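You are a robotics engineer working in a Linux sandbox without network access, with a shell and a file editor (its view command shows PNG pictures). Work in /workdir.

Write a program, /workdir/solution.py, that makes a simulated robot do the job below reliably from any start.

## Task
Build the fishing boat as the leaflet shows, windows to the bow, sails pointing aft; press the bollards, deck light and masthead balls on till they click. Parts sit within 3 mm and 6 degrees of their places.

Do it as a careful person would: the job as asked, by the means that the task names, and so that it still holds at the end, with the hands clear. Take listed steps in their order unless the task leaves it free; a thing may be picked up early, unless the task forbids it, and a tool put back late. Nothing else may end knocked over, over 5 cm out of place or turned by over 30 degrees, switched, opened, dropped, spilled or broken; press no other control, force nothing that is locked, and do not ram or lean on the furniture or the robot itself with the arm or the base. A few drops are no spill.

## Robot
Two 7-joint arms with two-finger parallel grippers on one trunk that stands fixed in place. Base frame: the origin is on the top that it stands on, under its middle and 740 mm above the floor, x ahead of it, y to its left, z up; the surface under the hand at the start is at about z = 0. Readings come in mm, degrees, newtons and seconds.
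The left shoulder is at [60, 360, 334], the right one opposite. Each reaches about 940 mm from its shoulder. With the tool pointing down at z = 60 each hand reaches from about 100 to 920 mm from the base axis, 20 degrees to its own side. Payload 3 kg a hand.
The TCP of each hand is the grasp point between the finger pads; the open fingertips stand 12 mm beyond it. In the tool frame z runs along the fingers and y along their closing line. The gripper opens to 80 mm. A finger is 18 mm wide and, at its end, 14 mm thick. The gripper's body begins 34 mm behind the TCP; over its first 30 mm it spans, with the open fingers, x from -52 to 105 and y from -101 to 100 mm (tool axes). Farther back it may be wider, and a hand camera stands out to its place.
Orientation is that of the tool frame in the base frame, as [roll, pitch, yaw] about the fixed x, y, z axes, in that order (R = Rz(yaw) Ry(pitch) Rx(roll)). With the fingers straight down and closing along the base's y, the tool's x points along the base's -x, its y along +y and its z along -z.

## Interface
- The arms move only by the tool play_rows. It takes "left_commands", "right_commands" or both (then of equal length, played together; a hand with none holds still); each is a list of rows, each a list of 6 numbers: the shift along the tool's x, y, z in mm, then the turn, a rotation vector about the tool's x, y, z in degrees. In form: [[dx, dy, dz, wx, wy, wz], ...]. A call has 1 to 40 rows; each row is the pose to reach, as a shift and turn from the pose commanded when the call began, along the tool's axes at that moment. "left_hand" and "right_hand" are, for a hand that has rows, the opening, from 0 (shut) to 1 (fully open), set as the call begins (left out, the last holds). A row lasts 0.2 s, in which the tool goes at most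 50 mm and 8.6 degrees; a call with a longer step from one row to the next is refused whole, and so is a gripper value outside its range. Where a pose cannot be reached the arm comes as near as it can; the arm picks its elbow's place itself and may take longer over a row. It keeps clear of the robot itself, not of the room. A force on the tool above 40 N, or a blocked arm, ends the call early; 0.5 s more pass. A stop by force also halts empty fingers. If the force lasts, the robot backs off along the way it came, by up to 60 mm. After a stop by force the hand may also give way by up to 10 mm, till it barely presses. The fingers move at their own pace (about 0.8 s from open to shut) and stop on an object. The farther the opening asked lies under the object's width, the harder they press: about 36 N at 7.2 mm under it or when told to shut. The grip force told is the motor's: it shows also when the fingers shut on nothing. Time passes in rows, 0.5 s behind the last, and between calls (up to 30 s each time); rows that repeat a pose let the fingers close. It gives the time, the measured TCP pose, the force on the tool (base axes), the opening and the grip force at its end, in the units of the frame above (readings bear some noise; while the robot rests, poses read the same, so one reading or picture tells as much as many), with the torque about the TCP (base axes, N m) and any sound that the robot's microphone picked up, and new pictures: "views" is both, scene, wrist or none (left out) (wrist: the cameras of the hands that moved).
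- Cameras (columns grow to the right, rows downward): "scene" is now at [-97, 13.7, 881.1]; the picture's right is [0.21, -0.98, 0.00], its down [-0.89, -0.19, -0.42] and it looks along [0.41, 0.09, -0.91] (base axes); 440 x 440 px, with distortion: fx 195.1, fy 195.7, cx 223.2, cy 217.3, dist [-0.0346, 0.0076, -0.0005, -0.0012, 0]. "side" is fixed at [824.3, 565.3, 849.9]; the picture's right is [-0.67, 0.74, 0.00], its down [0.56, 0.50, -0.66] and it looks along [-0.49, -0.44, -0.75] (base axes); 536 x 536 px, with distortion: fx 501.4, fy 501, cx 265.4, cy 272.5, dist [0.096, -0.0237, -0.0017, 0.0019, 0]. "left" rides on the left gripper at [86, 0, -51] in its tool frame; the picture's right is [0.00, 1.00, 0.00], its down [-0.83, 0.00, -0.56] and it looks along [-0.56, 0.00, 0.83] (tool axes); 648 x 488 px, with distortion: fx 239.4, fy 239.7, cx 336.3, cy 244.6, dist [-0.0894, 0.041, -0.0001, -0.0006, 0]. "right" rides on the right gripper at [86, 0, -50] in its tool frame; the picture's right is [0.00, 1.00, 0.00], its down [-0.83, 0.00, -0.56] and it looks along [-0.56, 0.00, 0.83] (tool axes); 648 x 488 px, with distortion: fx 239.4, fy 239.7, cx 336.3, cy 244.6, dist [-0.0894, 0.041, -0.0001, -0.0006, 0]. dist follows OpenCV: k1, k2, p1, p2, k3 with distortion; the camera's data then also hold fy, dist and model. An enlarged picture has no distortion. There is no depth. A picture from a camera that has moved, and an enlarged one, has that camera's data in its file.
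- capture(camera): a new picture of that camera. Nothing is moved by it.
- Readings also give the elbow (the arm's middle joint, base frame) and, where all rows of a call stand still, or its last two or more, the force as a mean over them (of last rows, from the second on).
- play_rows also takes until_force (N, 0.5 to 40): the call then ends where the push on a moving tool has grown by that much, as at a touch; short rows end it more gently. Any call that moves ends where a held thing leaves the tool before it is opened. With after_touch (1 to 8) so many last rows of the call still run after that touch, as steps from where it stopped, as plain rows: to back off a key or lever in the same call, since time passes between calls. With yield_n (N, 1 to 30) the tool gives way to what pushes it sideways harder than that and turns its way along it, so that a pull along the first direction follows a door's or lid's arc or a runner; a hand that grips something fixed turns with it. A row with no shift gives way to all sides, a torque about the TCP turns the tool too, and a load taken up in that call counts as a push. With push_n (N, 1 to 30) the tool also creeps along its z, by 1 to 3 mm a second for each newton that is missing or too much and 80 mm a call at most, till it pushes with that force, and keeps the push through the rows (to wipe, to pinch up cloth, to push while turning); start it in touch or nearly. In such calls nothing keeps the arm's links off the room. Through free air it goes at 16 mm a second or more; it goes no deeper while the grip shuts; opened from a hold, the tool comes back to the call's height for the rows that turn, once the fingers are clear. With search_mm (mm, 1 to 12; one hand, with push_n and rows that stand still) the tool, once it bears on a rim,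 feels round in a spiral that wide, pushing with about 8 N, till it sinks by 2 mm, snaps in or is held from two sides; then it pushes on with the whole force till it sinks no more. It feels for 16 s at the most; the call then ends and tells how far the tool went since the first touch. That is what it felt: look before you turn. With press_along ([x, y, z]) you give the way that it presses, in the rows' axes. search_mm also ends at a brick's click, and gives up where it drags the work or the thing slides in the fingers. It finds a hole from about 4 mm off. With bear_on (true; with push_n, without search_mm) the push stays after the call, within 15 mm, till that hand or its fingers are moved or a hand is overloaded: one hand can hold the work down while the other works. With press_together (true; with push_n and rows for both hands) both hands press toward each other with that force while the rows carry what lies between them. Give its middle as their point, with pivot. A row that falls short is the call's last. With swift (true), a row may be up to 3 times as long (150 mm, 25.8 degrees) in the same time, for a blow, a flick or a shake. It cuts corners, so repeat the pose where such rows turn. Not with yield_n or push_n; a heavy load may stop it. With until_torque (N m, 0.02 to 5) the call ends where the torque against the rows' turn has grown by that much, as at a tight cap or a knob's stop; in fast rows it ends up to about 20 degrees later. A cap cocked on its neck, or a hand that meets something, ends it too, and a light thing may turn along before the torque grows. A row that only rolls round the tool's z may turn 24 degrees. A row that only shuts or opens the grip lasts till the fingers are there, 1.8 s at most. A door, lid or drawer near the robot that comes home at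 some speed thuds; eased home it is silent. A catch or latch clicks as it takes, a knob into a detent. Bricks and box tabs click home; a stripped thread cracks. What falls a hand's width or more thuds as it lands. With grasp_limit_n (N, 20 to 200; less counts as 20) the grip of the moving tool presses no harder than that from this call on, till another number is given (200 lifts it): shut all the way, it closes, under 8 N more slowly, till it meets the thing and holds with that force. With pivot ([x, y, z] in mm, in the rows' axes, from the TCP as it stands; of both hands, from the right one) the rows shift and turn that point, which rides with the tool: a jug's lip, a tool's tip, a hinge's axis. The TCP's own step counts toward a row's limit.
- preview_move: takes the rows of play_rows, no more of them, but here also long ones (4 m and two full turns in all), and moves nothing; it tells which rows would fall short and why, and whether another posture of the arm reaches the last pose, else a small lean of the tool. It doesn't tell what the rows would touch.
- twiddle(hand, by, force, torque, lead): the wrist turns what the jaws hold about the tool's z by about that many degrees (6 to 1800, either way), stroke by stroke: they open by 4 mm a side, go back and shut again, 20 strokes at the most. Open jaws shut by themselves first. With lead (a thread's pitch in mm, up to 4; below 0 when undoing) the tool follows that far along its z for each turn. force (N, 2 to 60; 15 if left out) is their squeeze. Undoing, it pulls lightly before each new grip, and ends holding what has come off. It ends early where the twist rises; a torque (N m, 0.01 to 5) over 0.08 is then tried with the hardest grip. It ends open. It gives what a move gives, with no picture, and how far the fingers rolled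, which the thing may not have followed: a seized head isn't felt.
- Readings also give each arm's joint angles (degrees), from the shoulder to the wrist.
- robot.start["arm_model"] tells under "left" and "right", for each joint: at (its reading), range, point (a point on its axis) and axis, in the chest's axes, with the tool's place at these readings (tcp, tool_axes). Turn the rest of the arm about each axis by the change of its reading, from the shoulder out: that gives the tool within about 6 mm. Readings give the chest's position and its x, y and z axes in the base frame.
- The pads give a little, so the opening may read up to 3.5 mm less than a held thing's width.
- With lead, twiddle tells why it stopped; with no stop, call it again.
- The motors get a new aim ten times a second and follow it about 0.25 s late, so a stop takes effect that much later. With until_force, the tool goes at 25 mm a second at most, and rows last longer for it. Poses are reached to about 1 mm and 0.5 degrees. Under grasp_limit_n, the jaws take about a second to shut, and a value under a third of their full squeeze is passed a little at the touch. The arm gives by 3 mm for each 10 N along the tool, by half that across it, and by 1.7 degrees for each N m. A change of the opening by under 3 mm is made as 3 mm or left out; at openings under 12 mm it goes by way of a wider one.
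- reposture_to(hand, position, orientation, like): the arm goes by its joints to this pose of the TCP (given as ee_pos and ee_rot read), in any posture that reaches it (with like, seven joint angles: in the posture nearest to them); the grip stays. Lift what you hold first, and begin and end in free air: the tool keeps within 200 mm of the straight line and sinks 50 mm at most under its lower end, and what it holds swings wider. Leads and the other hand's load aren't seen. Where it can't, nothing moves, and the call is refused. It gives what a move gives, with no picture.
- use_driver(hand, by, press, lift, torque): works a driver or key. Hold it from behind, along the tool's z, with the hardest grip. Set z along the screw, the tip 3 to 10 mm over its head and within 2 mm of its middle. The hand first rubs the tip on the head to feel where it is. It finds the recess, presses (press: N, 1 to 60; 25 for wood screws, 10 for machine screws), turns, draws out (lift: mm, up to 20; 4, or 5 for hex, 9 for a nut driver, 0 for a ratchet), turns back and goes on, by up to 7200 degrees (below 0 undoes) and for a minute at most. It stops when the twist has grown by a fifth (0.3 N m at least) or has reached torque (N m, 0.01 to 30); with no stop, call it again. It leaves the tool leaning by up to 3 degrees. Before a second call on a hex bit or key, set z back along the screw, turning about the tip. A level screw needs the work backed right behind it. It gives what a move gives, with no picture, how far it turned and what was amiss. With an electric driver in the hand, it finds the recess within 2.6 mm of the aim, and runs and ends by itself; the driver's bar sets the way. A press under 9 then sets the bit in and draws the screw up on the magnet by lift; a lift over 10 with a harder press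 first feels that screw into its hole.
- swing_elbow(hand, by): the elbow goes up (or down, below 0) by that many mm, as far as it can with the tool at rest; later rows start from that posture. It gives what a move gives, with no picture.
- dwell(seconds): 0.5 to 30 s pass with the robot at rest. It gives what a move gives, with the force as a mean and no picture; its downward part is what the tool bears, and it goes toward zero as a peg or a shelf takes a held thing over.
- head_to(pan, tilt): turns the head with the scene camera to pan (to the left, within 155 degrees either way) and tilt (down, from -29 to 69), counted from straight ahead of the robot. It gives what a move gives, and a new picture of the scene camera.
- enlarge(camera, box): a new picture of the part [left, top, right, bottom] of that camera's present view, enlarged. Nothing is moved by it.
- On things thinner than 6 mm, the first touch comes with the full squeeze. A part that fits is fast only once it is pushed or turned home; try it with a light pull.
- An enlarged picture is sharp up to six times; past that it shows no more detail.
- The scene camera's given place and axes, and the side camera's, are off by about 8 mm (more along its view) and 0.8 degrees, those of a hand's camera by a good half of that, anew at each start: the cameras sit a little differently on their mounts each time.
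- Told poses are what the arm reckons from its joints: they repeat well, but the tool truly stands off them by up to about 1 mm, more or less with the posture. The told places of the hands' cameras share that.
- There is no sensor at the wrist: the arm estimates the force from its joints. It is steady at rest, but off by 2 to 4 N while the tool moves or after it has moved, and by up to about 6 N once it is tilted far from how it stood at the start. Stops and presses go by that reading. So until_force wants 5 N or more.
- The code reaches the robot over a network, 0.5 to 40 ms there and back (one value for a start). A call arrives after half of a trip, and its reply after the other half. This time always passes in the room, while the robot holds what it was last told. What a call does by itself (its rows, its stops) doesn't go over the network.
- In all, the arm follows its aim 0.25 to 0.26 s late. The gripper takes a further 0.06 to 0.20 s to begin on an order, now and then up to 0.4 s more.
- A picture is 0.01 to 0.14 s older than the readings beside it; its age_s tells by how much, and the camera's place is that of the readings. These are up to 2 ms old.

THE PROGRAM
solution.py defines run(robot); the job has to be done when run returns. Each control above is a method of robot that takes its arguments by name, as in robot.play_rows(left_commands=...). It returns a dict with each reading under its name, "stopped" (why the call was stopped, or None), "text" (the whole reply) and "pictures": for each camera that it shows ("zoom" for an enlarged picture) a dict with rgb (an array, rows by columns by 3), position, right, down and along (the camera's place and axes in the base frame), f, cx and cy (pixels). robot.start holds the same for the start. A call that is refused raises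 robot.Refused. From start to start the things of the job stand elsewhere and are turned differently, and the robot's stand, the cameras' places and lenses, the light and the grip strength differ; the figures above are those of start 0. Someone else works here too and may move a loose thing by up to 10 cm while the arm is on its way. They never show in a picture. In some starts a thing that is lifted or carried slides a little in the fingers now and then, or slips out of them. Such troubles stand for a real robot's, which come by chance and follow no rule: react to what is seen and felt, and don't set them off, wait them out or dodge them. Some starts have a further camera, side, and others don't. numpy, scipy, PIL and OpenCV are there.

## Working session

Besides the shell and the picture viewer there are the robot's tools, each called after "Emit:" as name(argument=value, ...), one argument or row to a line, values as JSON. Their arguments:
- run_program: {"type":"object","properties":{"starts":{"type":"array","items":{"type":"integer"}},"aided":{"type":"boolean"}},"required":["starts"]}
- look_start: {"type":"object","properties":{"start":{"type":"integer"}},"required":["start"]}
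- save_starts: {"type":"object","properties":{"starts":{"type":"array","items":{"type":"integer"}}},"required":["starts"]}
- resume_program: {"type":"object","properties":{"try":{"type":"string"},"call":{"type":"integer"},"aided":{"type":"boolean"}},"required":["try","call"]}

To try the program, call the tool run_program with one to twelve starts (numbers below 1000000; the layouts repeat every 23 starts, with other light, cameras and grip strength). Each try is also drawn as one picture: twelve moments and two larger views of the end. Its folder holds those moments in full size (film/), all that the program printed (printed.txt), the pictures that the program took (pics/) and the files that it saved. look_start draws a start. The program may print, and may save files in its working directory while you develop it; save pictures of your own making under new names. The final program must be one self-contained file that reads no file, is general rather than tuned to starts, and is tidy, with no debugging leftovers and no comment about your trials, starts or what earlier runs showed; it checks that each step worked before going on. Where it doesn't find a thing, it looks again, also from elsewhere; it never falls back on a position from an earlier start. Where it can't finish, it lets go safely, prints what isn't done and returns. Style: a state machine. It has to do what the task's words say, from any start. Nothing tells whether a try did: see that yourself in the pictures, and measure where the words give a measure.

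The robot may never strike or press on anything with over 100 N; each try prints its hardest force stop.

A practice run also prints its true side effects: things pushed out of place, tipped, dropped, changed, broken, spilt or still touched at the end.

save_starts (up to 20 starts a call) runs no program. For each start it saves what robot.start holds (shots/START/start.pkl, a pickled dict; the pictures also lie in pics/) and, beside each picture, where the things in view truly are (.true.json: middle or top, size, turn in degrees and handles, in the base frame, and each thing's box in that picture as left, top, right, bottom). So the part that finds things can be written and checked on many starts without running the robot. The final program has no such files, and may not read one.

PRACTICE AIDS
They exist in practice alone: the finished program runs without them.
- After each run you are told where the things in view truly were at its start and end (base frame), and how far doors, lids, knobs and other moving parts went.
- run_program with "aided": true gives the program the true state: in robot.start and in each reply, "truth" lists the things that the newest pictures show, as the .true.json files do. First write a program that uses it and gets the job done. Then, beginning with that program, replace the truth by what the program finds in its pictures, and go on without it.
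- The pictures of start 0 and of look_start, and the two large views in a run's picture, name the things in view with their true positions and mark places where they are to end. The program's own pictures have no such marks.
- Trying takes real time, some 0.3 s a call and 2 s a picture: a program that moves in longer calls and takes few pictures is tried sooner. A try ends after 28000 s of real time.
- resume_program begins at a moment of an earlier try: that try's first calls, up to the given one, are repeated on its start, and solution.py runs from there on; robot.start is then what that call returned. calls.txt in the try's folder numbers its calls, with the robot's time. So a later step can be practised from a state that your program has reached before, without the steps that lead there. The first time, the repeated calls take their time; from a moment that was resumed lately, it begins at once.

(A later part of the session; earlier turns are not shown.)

View /workdir/v/a.png

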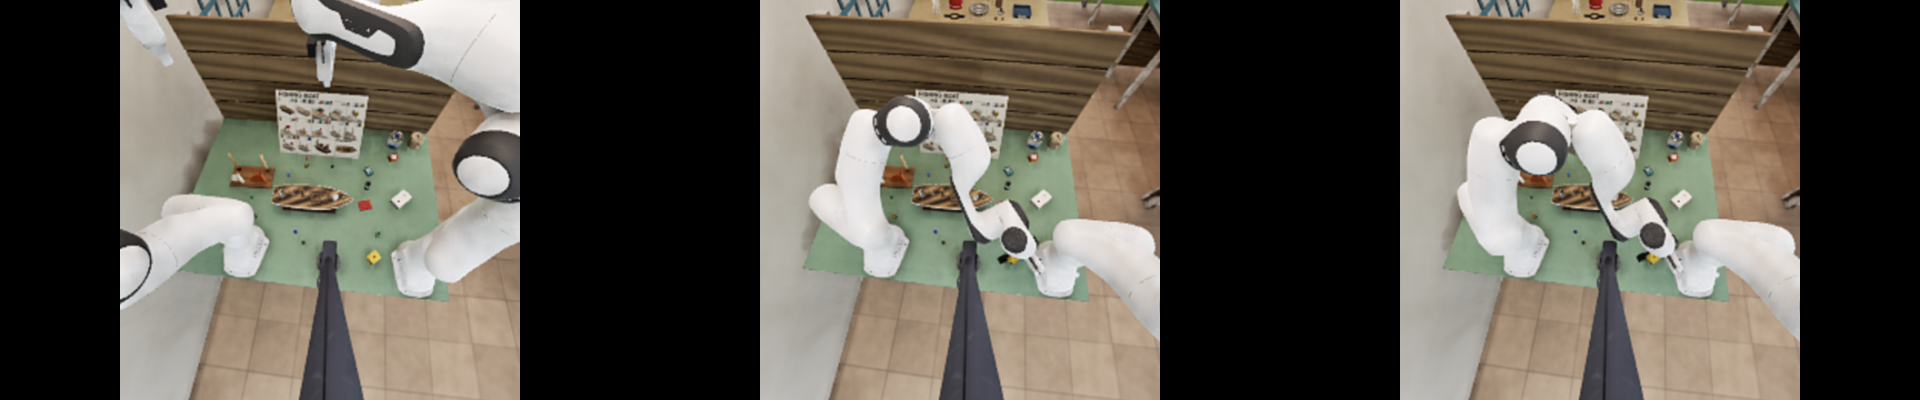

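```bash
cd /workdir && cat dev/near.py; cat dev/replay.py | head -60
```

```text
import json,glob,numpy as np
for s in range(23):
    T={}
    for f in sorted(glob.glob(f'/workdir/shots/{s}/pics/*.true.json')):
        for t in json.load(open(f))['things']: T[(t['name'],tuple(t['centre']))]=t
    T=list(T.values()); h=[t for t in T if t['name']=='boat hull'][0]
    out=[]
    for t in T:
        c=np.array(t['centre'][:2])
        db=min(np.linalg.norm(c-[60,y]) for y in(360,-360)); dp=np.linalg.norm(c)
        a=np.radians(h['yaw']); l=(c-h['centre'][:2])@[[np.cos(a),-np.sin(a)],[np.sin(a),np.cos(a)]]
        tag=[f'base{db:.0f}']*int(db<200)+[f'pole{dp:.0f}']*int(dp<150)+[f'hull{abs(l[1])-57:.0f}']*int(t is not h and abs(l[0])<190 and abs(l[1])<57+60)
        if tag: out.append(f"{t['name'].split()[-1]}({c[0]:.0f},{c[1]:.0f}) {' '.join(tag)}")
    print(s,'hull',h['centre'][:2],h['yaw'],'|','; '.join(out))
import sys,pickle,glob
sys.path.insert(0,'/workdir')
import build, cv2
from mont import mont
exec(compile(build.text(['/workdir/dev/tail.py']),'/workdir/dev/_all.py','exec')); open('/workdir/dev/_all.py','w').write(build.text(['/workdir/dev/tail.py']))
exec('def draw'+open('/workdir/dev/lib.py').read().split('def draw')[1])
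def rundir(n):
    a,b=(str(n).split('_')+['*'])[:2]
    return glob.glob(f'/workdir/runs/{int(a):03d}_start{b}')[0]
@functools.cache
def picmap(n):
    files=sorted((f for f in glob.glob(rundir(n)+'/pics/*.png')),key=lambda f:int(f.split('/')[-1].split('_')[0]))
    first=[f for f in files if f.split('/')[-1].startswith('000_')]; files=[f for f in files if f not in first]
    ks=[c[0] for c in calls_of(n)[1:] if isinstance(c[3],dict) and c[3]['pictures']]
    return dict(zip(ks[::-1],files[::-1])) if len(files)>=len(ks) else dict(zip(ks,files))
def calls_of(n):
    f=open(rundir(n)+'/calls.pkl','rb'); out=[]
    while True:
        try: out.append(pickle.load(f))
        except EOFError: return out
def first_pic(n,c):
    import os
    f=f'{rundir(n)}/pics/000_{c}.png'
    return f if os.path.exists(f) else f'/workdir/shots/{rundir(n).split("start")[-1]}/pics/000_{c}.png'
def with_pics(n,k,r):
    r=dict(r); r['pictures']={c:dict(p,rgb=cv2.imread(picmap(n)[k] if k else first_pic(n,c))[:,:,::-1].copy()) for c,p in r['pictures'].items()}; return r
class End(BaseException): pass
class Fake:
    offline=1
    class Refused(Exception): pass
    def __init__(s,n,upto=10**9):
        s.run=n; s.c=calls_of(n); s.i=0; s.start=with_pics(n,0,s.c[0][3]); s.upto=upto
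    def __getattr__(s,name):
        def call(**k):
            s.i+=1
            if s.i>=len(s.c) or s.c[s.i][0]>s.upto: raise End('end of record')
            n,nm,kk,r=s.c[s.i]
            if nm!=name: raise End(f'diverged at {n}: {name} instead of {nm}')
            if isinstance(r,str): raise s.Refused(r)
            return with_pics(s.run,n,r)
        return call
def replay(n,upto=10**9):
    try: run(Fake(n,upto))
    except End as e: print(e)
    return B
if __name__=='__main__': replay(sys.argv[1],*map(int,sys.argv[2:]))
```

```bash
cd /workdir && cat > dev/t_self.py <<'E'
import sys,glob; sys.argv=['x']; exec(open('/workdir/dev/replay.py').read().split("if __name__")[0])
rows=[]
for d in sorted(glob.glob('/workdir/runs/0[12]*_start*')):
    run=f'{int(d.split("/")[-1][:3])}_{d.split("start")[-1]}'
    try: C=calls_of(run)
    except Exception: continue
    st=C[0][3]
    if 'arm_model' not in st: continue
    arms={n:Arm(n,st) for n in('left','right')}; q={n:np.array(st[n+'_joint angles']) for n in arms}; op={n:80 for n in arms}
    def room(n,qq):
        a=arms[n]; o=arms['left' if n=='right' else 'right']; S=a.opened(op[n]); S=S[S['link']>1]; c=a.centres(qq,S)[0]; out=[]
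        for nm,(x,y,r,top) in zip(('pole','own','oth'),[(0,0,8,600),(*a.shoulder[:2],70,240),(*o.shoulder[:2],70,240)]):
            aside=np.maximum(np.hypot(c[:,0]-x,c[:,1]-y)-r,0); g=np.hypot(aside,np.maximum(c[:,2]-top,0))-S['radius']-S['berth']; k=g.argmin(); out.append((g[k],nm,S[k],c[k]))
        B=o.bulk; b=o.centres(q[o.name],B)[0]; D=np.linalg.norm(c[:,None]-b,axis=2)-(S['radius']+S['berth'])[:,None]-B['radius']-6; i,j=np.unravel_index(D.argmin(),D.shape); out.append((D[i,j],f'arm{B["link"][j]}',S[i],c[i]))
        g,nm,s,p=min(out,key=lambda t:t[0]); return g,f'{nm} L{s["link"]} {s["at"].round().astype(int).tolist()} r{s["radius"]:.0f} @{p.round().astype(int).tolist()}'
    for n,name,k,r in C[1:]:
        if name=='reposture_to' and isinstance(r,str): rows.append(('REF',run,n,*room(k['hand'],np.array(k['like'])),round(room(k['hand'],q[k['hand']])[0],1)))
        if isinstance(r,dict) and 'left_joint angles' in r:
            for h in arms: q[h]=np.array(r[h+'_joint angles']); op[h]=r[h+'_grip_width']
            h=k.get('hand') or ('left' if 'left_commands' in k else 'right')
            if name=='reposture_to': rows.append(('ok',run,n,*room(h,q[h]),0))
            if name=='play_rows': rows.append(('MEET' if 'would meet' in r['text'] else 'rows',run,n,*room(h,q[h]),r['text'].split('would meet')[-1][:18] if 'would meet' in r['text'] else ''))
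import collections; print(collections.Counter(r[0] for r in rows))
for kind,lim,cnt in(('REF',99,26),('MEET',999,14),('ok',8,14),('rows',0,14)):
    seen=set()
    for r in sorted([r for r in rows if r[0]==kind and r[3]<lim],key=lambda r:r[3]):
        if (r[1],r[4][:12]) in seen or len(seen)>=cnt: continue
        seen.add((r[1],r[4][:12])); print(r[0],r[1],r[2],'%.1f'%r[3],*r[4:])
E
python3 dev/t_self.py
```

```text
Counter({'ok': 3871, 'rows': 2562, 'REF': 53, 'MEET': 2})
REF 13_0 279 -39.2 pole L4 [0, -55, -175] r45 @[49, -10, 459] 80.5
REF 13_9 280 -15.3 own L6 [10, -93, -42] r8 @[103, -272, 140] -0.7
REF 13_0 282 -14.6 arm1 L5 [-88, 0, -42] r47 @[131, -172, 348] 80.5
REF 21_9 476 -4.8 own L6 [6, 19, 9] r3 @[159, 359, 88] 27.5
REF 22_9 62 0.2 oth L6 [-6, 51, 9] r3 @[161, 335, 88] 47.2
REF 21_0 819 9.5 oth L6 [10, -93, -42] r8 @[-1, 254, 129] 63.2
REF 20_1 1027 9.9 pole L6 [-10, -79, -42] r8 @[-56, 4, 621] 72.5
REF 21_0 822 12.7 pole L6 [-10, 93, -42] r8 @[4, 64, 110] 63.2
REF 21_0 820 13.1 oth L6 [87, -4, -55] r21 @[8, 241, 166] 63.2
REF 21_5 781 34.9 arm1 L6 [-10, 93, -42] r8 @[-2, -159, 297] 73.3
REF 13_9 273 35.1 own L5 [-88, 0, -42] r47 @[179, -253, 317] -0.5
REF 21_9 289 38.8 pole L6 [87, -4, -55] r21 @[93, 15, 174] 46.5
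REF 20_1 915 39.9 pole L5 [0, 0, 0] r50 @[-123, -53, 425] 28.5
REF 20_1 914 40.2 pole L6 [0, 81, -76] r23 @[-51, -93, 309] 28.5
REF 21_5 780 40.2 pole L6 [0, 81, -76] r23 @[-51, -93, 309] 73.3
REF 21_0 823 40.8 pole L6 [10, 93, -42] r8 @[-56, 73, 134] 63.2
REF 21_5 782 43.1 pole L5 [0, 0, 0] r50 @[-127, -51, 425] 73.3
REF 21_9 288 56.6 pole L5 [-88, 0, -42] r47 @[147, -11, 379] 46.5
REF 13_9 278 69.2 pole L6 [10, -93, -42] r8 @[90, -80, 162] -0.7
REF 21_9 294 78.0 arm1 L6 [0, -80, -98] r23 @[218, 170, 286] 116.3
REF 13_0 307 81.0 arm1 L6 [0, 81, -76] r23 @[237, 207, 394] 108.3
REF 21_9 290 81.2 arm1 L6 [9, -66, -123] r24 @[206, 142, 314] 46.5
REF 21_9 296 89.5 arm1 L6 [-9, -66, -123] r24 @[262, 219, 336] 93.3
REF 20_1 1029 94.6 own L2 [0, 0, 215] r58 @[-80, 520, 363] 28.8
MEET 22_9 88 7.3 oth L6 [-42, -10, -50] r12 @[75, -239, 133]  the robot's body;
ok 13_0 67 -32.2 pole L4 [0, -85, -98] r34 @[45, 7, 559] 0
ok 13_9 135 -25.4 pole L4 [0, 82, 0] r50 @[68, -6, 293] 0
ok 13_1 210 -21.8 pole L4 [0, -82, 0] r50 @[69, -20, 305] 0
ok 10_5 155 -16.7 arm0 L6 [-42, 10, -50] r12 @[152, 425, 293] 0
ok 11_19 54 -16.5 arm0 L6 [-10, 93, -42] r8 @[151, 396, 277] 0
ok 13_0 52 -8.8 arm1 L6 [0, 81, -76] r23 @[170, -267, 336] 0
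ok 10_5 66 -5.9 arm0 L6 [-10, 93, -42] r8 @[154, 340, 278] 0
ok 22_3 106 -2.8 arm1 L4 [0, 82, 0] r50 @[184, 213, 294] 0
ok 20_1 1025 -1.9 pole L2 [82, -62, 316] r56 @[45, 87, 523] 0
ok 13_9 146 -1.1 arm1 L4 [0, 82, 0] r50 @[159, 173, 318] 0
ok 22_9 64 -0.8 arm1 L4 [0, 82, 0] r50 @[196, 245, 289] 0
ok 13_9 277 -0.7 own L6 [10, -93, -42] r8 @[104, -257, 157] 0
ok 13_0 75 -0.6 arm1 L6 [10, 93, -42] r8 @[156, 246, 312] 0
ok 10_5 130 -0.4 pole L4 [0, -80, -124] r34 @[78, 0, 541] 0
rows 13_0 242 -31.4 pole L4 [0, -76, -150] r34 @[46, -7, 428] 
rows 13_0 318 -22.0 pole L3 [-82, 0, 100] r58 @[78, -20, 528] 
rows 13_9 138 -19.2 pole L4 [0, 82, 0] r50 @[75, -5, 258] 
rows 13_1 218 -17.0 pole L4 [0, -82, 0] r50 @[74, -20, 270] 
rows 22_3 115 -11.0 arm1 L4 [0, 82, 0] r50 @[184, 227, 301] 
rows 21_9 479 -4.9 own L6 [6, 41, 9] r3 @[158, 375, 89] 
rows 13_9 160 -4.3 arm1 L4 [0, 82, 0] r50 @[154, 174, 352] 
rows 13_0 206 -2.3 arm1 L5 [-88, 0, -8] r47 @[180, 203, 351] 
rows 20_2 459 -1.3 arm1 L4 [0, 82, 0] r50 @[202, 288, 295] 
rows 13_9 272 -0.5 own L6 [10, -93, -42] r8 @[105, -257, 109] 
```

```bash
cd /workdir && cat > dev/t_self2.py <<'E'
import sys,glob; sys.argv=['x']; exec(open('/workdir/dev/replay.py').read().split("if __name__")[0])
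run='22_9'; C=calls_of(run); st=C[0][3]; W=World(with_pics(run,0,st)); R,L=W.arms
by={c[0]:c for c in C}
for n in (85,88,105,107,111,114):
    r=by[n][3]; q=np.array(r['left_joint angles']); qo=np.array(r['right_joint angles']); S=L.opened(r['left_grip_width']); c=L.centres(q,S)[0]
    print(n,q,r['left_ee_pos'],'MEET' if 'would meet' in r['text'] else '')
    out=[]
    for nm,t in zip(('Rbase','Lbase','polefoot'),W.fixtures):
        g=t.shape.distance(carry(inverse(t.pose),c))-S['radius']; g[S['link']<2]=999; k=g.argmin(); out.append(f'{nm} {g[k]:.0f} L{S["link"][k]}{S["at"][k].round().astype(int).tolist()}')
    for nm,(x,y,rr,top) in zip(('pole','Rcol'),W.columns):
        aside=np.maximum(np.hypot(c[:,0]-x,c[:,1]-y)-rr,0); g=np.hypot(aside,np.maximum(c[:,2]-top,0))-S['radius']
        for l in (3,4,5,6):
            gg=np.where(S['link']==l,g,999); k=gg.argmin()
            if gg[k]<65: out.append(f'{nm} {g[k]:.0f} L{l}{S["at"][k].round().astype(int).tolist()}z{c[k,2]:.0f}')
    B=R.bulk; b=R.centres(qo,B)[0]; D=np.linalg.norm(c[:,None]-b,axis=2)-S['radius'][:,None]-B['radius']; i,j=np.unravel_index(D.argmin(),D.shape); out.append(f'arm L{B["link"][j]} {D[i,j]:.0f} L{S["link"][i]}{S["at"][i].round().astype(int).tolist()}')
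    print('    ',' | '.join(out))
E
python3 dev/t_self2.py
```

```text
85 [ 26.9  48.4  60.4 125.1 -96.2  38.3  96.8] [69.6, -221.4, 93.1] 
     Rbase 37 L6[-6, -30, 9] | Lbase 270 L4[0, -94, -45] | polefoot 40 L4[0, -82, 0] | pole 40 L4[0, -82, 0]z245 | Rcol 39 L6[-42, -10, -50]z157 | arm L1 45 L5[-88, 0, 25]
88 [ 29.   50.7  57.6 124.  -99.8  38.   99.2] [69.1, -220.7, 70.3] MEET
     Rbase 37 L6[-10, -93, -42] | Lbase 263 L4[0, -94, -45] | polefoot 43 L4[0, -82, 0] | pole 44 L4[0, -82, 0]z223 | Rcol 40 L6[-42, -10, -50]z133 | arm L0 51 L6[-42, -10, -50]
105 [ 54.5  37.1  27.5 122.2 -87.   13.4  96.8] [70.0, -220.4, 53.6] 
     Rbase 31 L6[-10, -93, -42] | Lbase 265 L4[0, -94, -45] | polefoot 48 L4[0, -82, 0] | pole 59 L4[0, -82, 0]z206 | Rcol 40 L6[-42, -10, -50]z116 | arm L0 53 L6[-42, -10, -50]
107 [ 56.6  42.1  25.1 118.6 -95.   13.3 103.6] [70.0, -220.0, 19.3] 
     Rbase 18 L6[-6, -30, 9] | Lbase 264 L4[0, -94, -45] | polefoot 40 L4[0, -82, 0] | Rcol 40 L6[-42, -10, -50]z82 | arm L0 64 L6[-42, -10, -50]
111 [ 45.3  33.3  38.3 125.6 -84.7  19.2  94.5] [70.9, -218.8, 94.1] 
     Rbase 40 L6[-6, -31, 9] | Lbase 271 L4[0, -94, -45] | polefoot 45 L4[0, -82, 0] | pole 45 L4[0, -82, 0]z244 | Rcol 42 L6[-42, -10, -50]z158 | arm L1 48 L5[-88, 0, 25]
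114 [ 47.8  37.7  35.4 123.  -91.5  19.1 100.5] [69.9, -219.6, 63.5] MEET
     Rbase 36 L6[-10, -93, -42] | Lbase 266 L4[0, -94, -45] | polefoot 48 L4[0, -82, 0] | pole 57 L4[0, -82, 0]z216 | Rcol 41 L6[-42, -10, -50]z127 | arm L0 52 L6[-42, -10, -50]
```

```bash
cd /workdir && cp -r src bak/src_8 && python3 - <<'E'
import sys; sys.path.insert(0,'dev'); from ed import *
sub('src/h_hand.py','''        if np.abs(posture - self.world.postures[self.arm]).max() < 5 and gap(self.pose, self.arm.tool(posture)) < 2:
            return
''','''        if self.stands_at(posture):
            return
''')
sub('src/h_hand.py','''    def travel(self, posture):''','''    def stands_at(self, posture):
        return np.abs(posture - self.world.postures[self.arm]).max() < 5 and gap(self.pose, self.arm.tool(posture)) < 2

    def travel(self, posture):''')
sub('src/h_hand.py','''            if taken is None:
                self.world.refused[self.arm].append(line[min(1, len(line) - 1)])
                return False
            line = line[taken + 1:]
        return True
''','''            if taken is None and not self.creep(line[0]):
                self.world.refused[self.arm].append(line[0])
                return False
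            line = line[(taken or 0) + 1:]
        return True

    def creep(self, q):
        """Follows the tool's path to a posture near by in rows, which may come closer to the robot's own body."""
        start = self.world.postures[self.arm]
        count = 1 + int(np.abs(q - start) @ np.maximum(LEVERS / 30, 0.125))
        rows = [six_of(inverse(self.arm.tool(start)) @ self.arm.tool(stop)).tolist()
                for stop in np.linspace(start, q, min(count, 40) + 1)[1:]]
        self.play(rows, until_force=15)
        return gap(self.pose, self.arm.tool(q)) < 4
''')
sub('src/e_arm.py','radius, 1, 31, jaw)','radius, 1, 28, jaw)')
sub('src/j_builder.py','''            if self.world.arm_room(hand.arm, rest, hand.arm.spheres, [hand.load])[0] > -LEEWAY:
                return hand.travel(rest)
        raise Blocked(f"no place to park the {hand.name} arm")
''','''            if self.can_rest(hand, rest):
                return hand.travel(rest)
        raise Blocked(f"no place to park the {hand.name} arm")
''')
sub('src/j_builder.py','''    def park(self, hand, posture=None):''','''    def can_rest(self, hand, rest):
        return hand.stands_at(rest) or self.world.arm_room(hand.arm, rest, hand.arm.spheres, [hand.load])[0] > -LEEWAY

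    def park(self, hand, posture=None):''')
sub('src/j_builder.py','''        try:
            self.park(self.hands[self.world.other(reach.arm)], idle)
            self.hands[reach.arm].travel(reach.posture)
        except Blocked:
            self.world.refused[reach.arm].append(reach.posture)
            raise
        return self.hands[reach.arm]
''','''        hand, other = self.hands[reach.arm], self.hands[self.world.other(reach.arm)]
        try:
            if not self.can_rest(other, idle):
                self.park(hand)
            self.park(other, idle)
            hand.travel(reach.posture)
        except Blocked:
            self.world.refused[reach.arm].append(reach.posture)
            raise
        return hand
''')
sub('src/j_builder.py','''        self.cramped = None         # the steps whose parts have to be set aside ahead of their turn
''','''        self.cramped = None         # the parts to be set aside ahead of their turn, with the tries left for each
''')
sub('src/j_builder.py','''            self.cramped = [step for step in self.todo[1:] if planner.boxed_in(self.todo, step, bare)]
        for step in self.cramped:
            transfer = step in self.todo and planner.staging(self.todo, step, bare)
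            if transfer:
                self.cramped.remove(step)
                return transfer
''','''            self.cramped = {parts[step]: 4 for step in self.todo[1:] if planner.boxed_in(self.todo, step, bare)}
        for step in self.todo[1:]:
            transfer = self.cramped.get(parts[step]) and planner.staging(self.todo, step, bare)
            if transfer:
                self.cramped[parts[step]] -= 1
                return transfer
        part = parts[self.step]
''')
sub('src/j_builder.py','''        planner, part, bare = self.planner, self.world.parts[self.step], self.scout.cells[self.scout.bare]
''','''        planner, parts, bare = self.planner, self.world.parts, self.scout.cells[self.scout.bare]
''')
sub('src/j_builder.py','''        for step in sorted(self.todo, key=lambda step: gap(self.world.parts[step].pose, part.pose)):
            if not transfer and not step.racked and gap(self.world.parts[step].pose, part.pose) < 150:
''','''        for step in sorted(self.todo, key=lambda step: gap(parts[step].pose, part.pose)):
            if not transfer and not step.racked and gap(parts[step].pose, part.pose) < 150:
''')
sub('src/j_builder.py','''        self.scout.tumbled.add(part.kind)
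        return State.PLAN

    def sight''','''        self.scout.tumbled.add(part.kind)
        self.cramped.pop(part, None)
        return State.PLAN

    def sight''')
sub('src/j_builder.py','''            pose, share = self.scout.triangulate(self.views, part, pose)
            if share < 0.25:
                raise''','''            pose = self.scout.triangulate(self.views, part, pose)
            if pose is None:
                raise''')
sub('src/i_scout.py','''        """A part's pose, height included, from views at several distances; and the share of edges that agree."""''','''        """A part's pose, height included, from views at several distances; None if the last shows that it is gone."""''')
sub('src/i_scout.py','''        return pose, refine(views[-1:], part.shape, pose, (0.7, 0.7, 0.7, 0, 0, 0), (8, 4, 2))[1]
''','''        hidden = len(Sight(views[-1], part.shape, inverse(views[-1].pose) @ pose).points) < 30
        share = refine(views[-1:], part.shape, pose, (0.7, 0.7, 0.7, 0, 0, 0), (8, 4, 2))[1]
        return pose if hidden or share > 0.25 else None
''')
sub('dev/tail.py','''say('  triangulate:',len(views),pp(r[0]),'share %.2f'%r[1],'in tool',np.round((inverse(views[-1].tool)@r[0])[:3,3],2).tolist()); return r''','''say('  triangulate:',len(views),pp(r),'' if r is None else np.round((inverse(views[-1].tool)@r)[:3,3],2).tolist()); return r''')
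sub('dev/tail.py','''spy(Scout,'find_again',''','''spy(Hand,'creep',lambda r,h,q:f'{r} q {np.round(h.world.postures[h.arm])} for {np.round(q)}')
spy(Scout,'find_again',''')
E
cat src/a_geometry.py | sed -n 1,91p | grep -n "def \|\"\"\"" | cut -c1-150; cat dev/p2.py
```

```text
6:def frame(xyz=(0, 0, 0), yaw=0.0, rotation=None):
7:    """A 4x4 pose from a position and a yaw in degrees, or a rotation matrix."""
15:def spin(degrees):
16:    """The rotation matrix of a rotation vector."""
20:def spin_of(rotation):
21:    """The rotation vector of a rotation matrix or pose."""
25:def nudge(six):
26:    """The pose made of a shift and a rotation vector."""
30:def nudges(sixes):
31:    """The poses made of rows of a shift and a rotation vector."""
37:def six_of(pose):
38:    """A pose as a shift and a rotation vector."""
42:def shifted(pose, by):
43:    """The pose moved along the base axes."""
47:def inverse(pose):
51:def carry(pose, points):
52:    """Points taken from a pose's own axes into its parent's."""
56:def unit(vectors):
61:def wrap(degrees, period=360.0):
65:def yaw_of(pose):
69:def lean_of(pose):
70:    """The angle between a pose's z axis and the vertical."""
74:def gap(a, b):
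75:    """The distance between the origins of two poses."""
79:def angle(a, b):
80:    """The turn between two poses."""
84:def grid(*axes):
88:def span(reach, step):
89:    """Values from -reach to reach that include zero."""
import sys; A=sys.argv[1:]; sys.argv=['x']; exec(open('/workdir/dev/replay.py').read().split("if __name__")[0])
import io
LOG=io.StringIO()
class R: n=0
REC=R
def load(n):
    d=json.loads(open(rundir(n)+'/snaps.jsonl').readline())
    b=Builder(Fake(n)); restore(b.world,d); W=b.world
    if int(n.split('_')[0])<13: W.table[:,1]=W.table[:,1]
    for h in b.hands.values(): W.postures[h.arm]=np.array(d['hands'][h.name]['q']); W.openings[h.arm]=80
    b.scout.bare[:]=True
    return b
def routes(b,T):
    W=b.world; part=T.part
    h=b.hands[T.pick.arm]; o=W.other(h.arm)
    r0=find_route(W,o,T.idle,b.hands[o].spheres()); W.postures[o]=T.idle
    W.openings[h.arm]=T.hold['opening']
    r1=find_route(W,h.arm,T.pick.posture,h.spheres())
    W.postures[h.arm]=T.pick.posture; h.load=part; h.grip=T.hold['grip']; part.parent=None; h.stand(shifted(T.pick.pose,APPROACH*UP)); W.openings[h.arm]=T.hold['width']
    r2=find_route(W,h.arm,T.place.posture,h.spheres(),[part]); h.load=None
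    W.postures[h.arm]=T.place.posture
    return ' '.join('NOROUTE' if x is None else str(len(x)) for x in (r0,r1,r2))
def offline(n,only=None):
    b=load(n); W=b.world; tries=0; t00=time.time()
    if only: b.cramped=[]
    while b.todo:
        t0=time.time(); T=None
        if not only or only in b.step.name:
            T=b.next_transfer()
            dt=time.time()-t0; t0=time.time()
            msg=routes(b,T)+' %.1fs'%(time.time()-t0) if T else ''
            if VERB or not T or T.targets.aside or 'NOR' in msg or T.cost>19 or dt>25: _print(n,b.step.name[:14].ljust(14),tr(T) if VERB else tr(T).split(' q ')[0],'%.1fs'%dt,msg,flush=True)
        if T and T.targets.aside and tries<6: T.part.put(T.targets.poses[T.place.index]); tries+=1; continue
        tries=0; W.parts[b.step].put(W.hull.pose@frame(b.step.seat),W.hull); b.todo.pop(0)
    _print(n,'total %.0fs'%(time.time()-t00),flush=True)
VERB=0
if __name__=='__main__':
    only=None
    for a in A:
        if a=='v': VERB=1
        elif a[0].isalpha(): only=a
        else: offline(a,only)Traceback (most recent call last):
  File "<stdin>", line 2, in <module>
  File "/workdir/dev/ed.py", line 3, in sub
    s=open(path).read(); assert s.count(old)==1,(path,old[:60],s.count(old)); open(path,'w').write(s.replace(old,new))
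      ~~~~^^^^^^
FileNotFoundError: [Errno 2] No such file or directory: '/workdir/src/src/h_hand.py'
```

```bash
cd /workdir && (python3 -m pyflakes solution.py 2>&1 | head); python3 - <<'E'
exec(open('/workdir/dev/ev.py').read())
# exercise press / creep / measure_grip code paths against a stub
e=next(e for e in looks('22_4') if e['state']=='aim'); b,h,v=stage(e)
import types
h.look=lambda *a,**k:v
r=b.scout.measure_grip(h,pressed=True); _print('ok',[round(f[1],2) for f in r])
h.play=lambda rows,**k:_print(len(rows),np.round(rows[-1],1))
q=b.world.postures[h.arm]; h.creep(q+[12,-5,3,4,2,1,60])
E
```

```text
python3.13: No module named pyflakes
ok [0.84, 0.85]
17 [-43.9 125.6 -10.2   2.6   1.3 -46.7]
```

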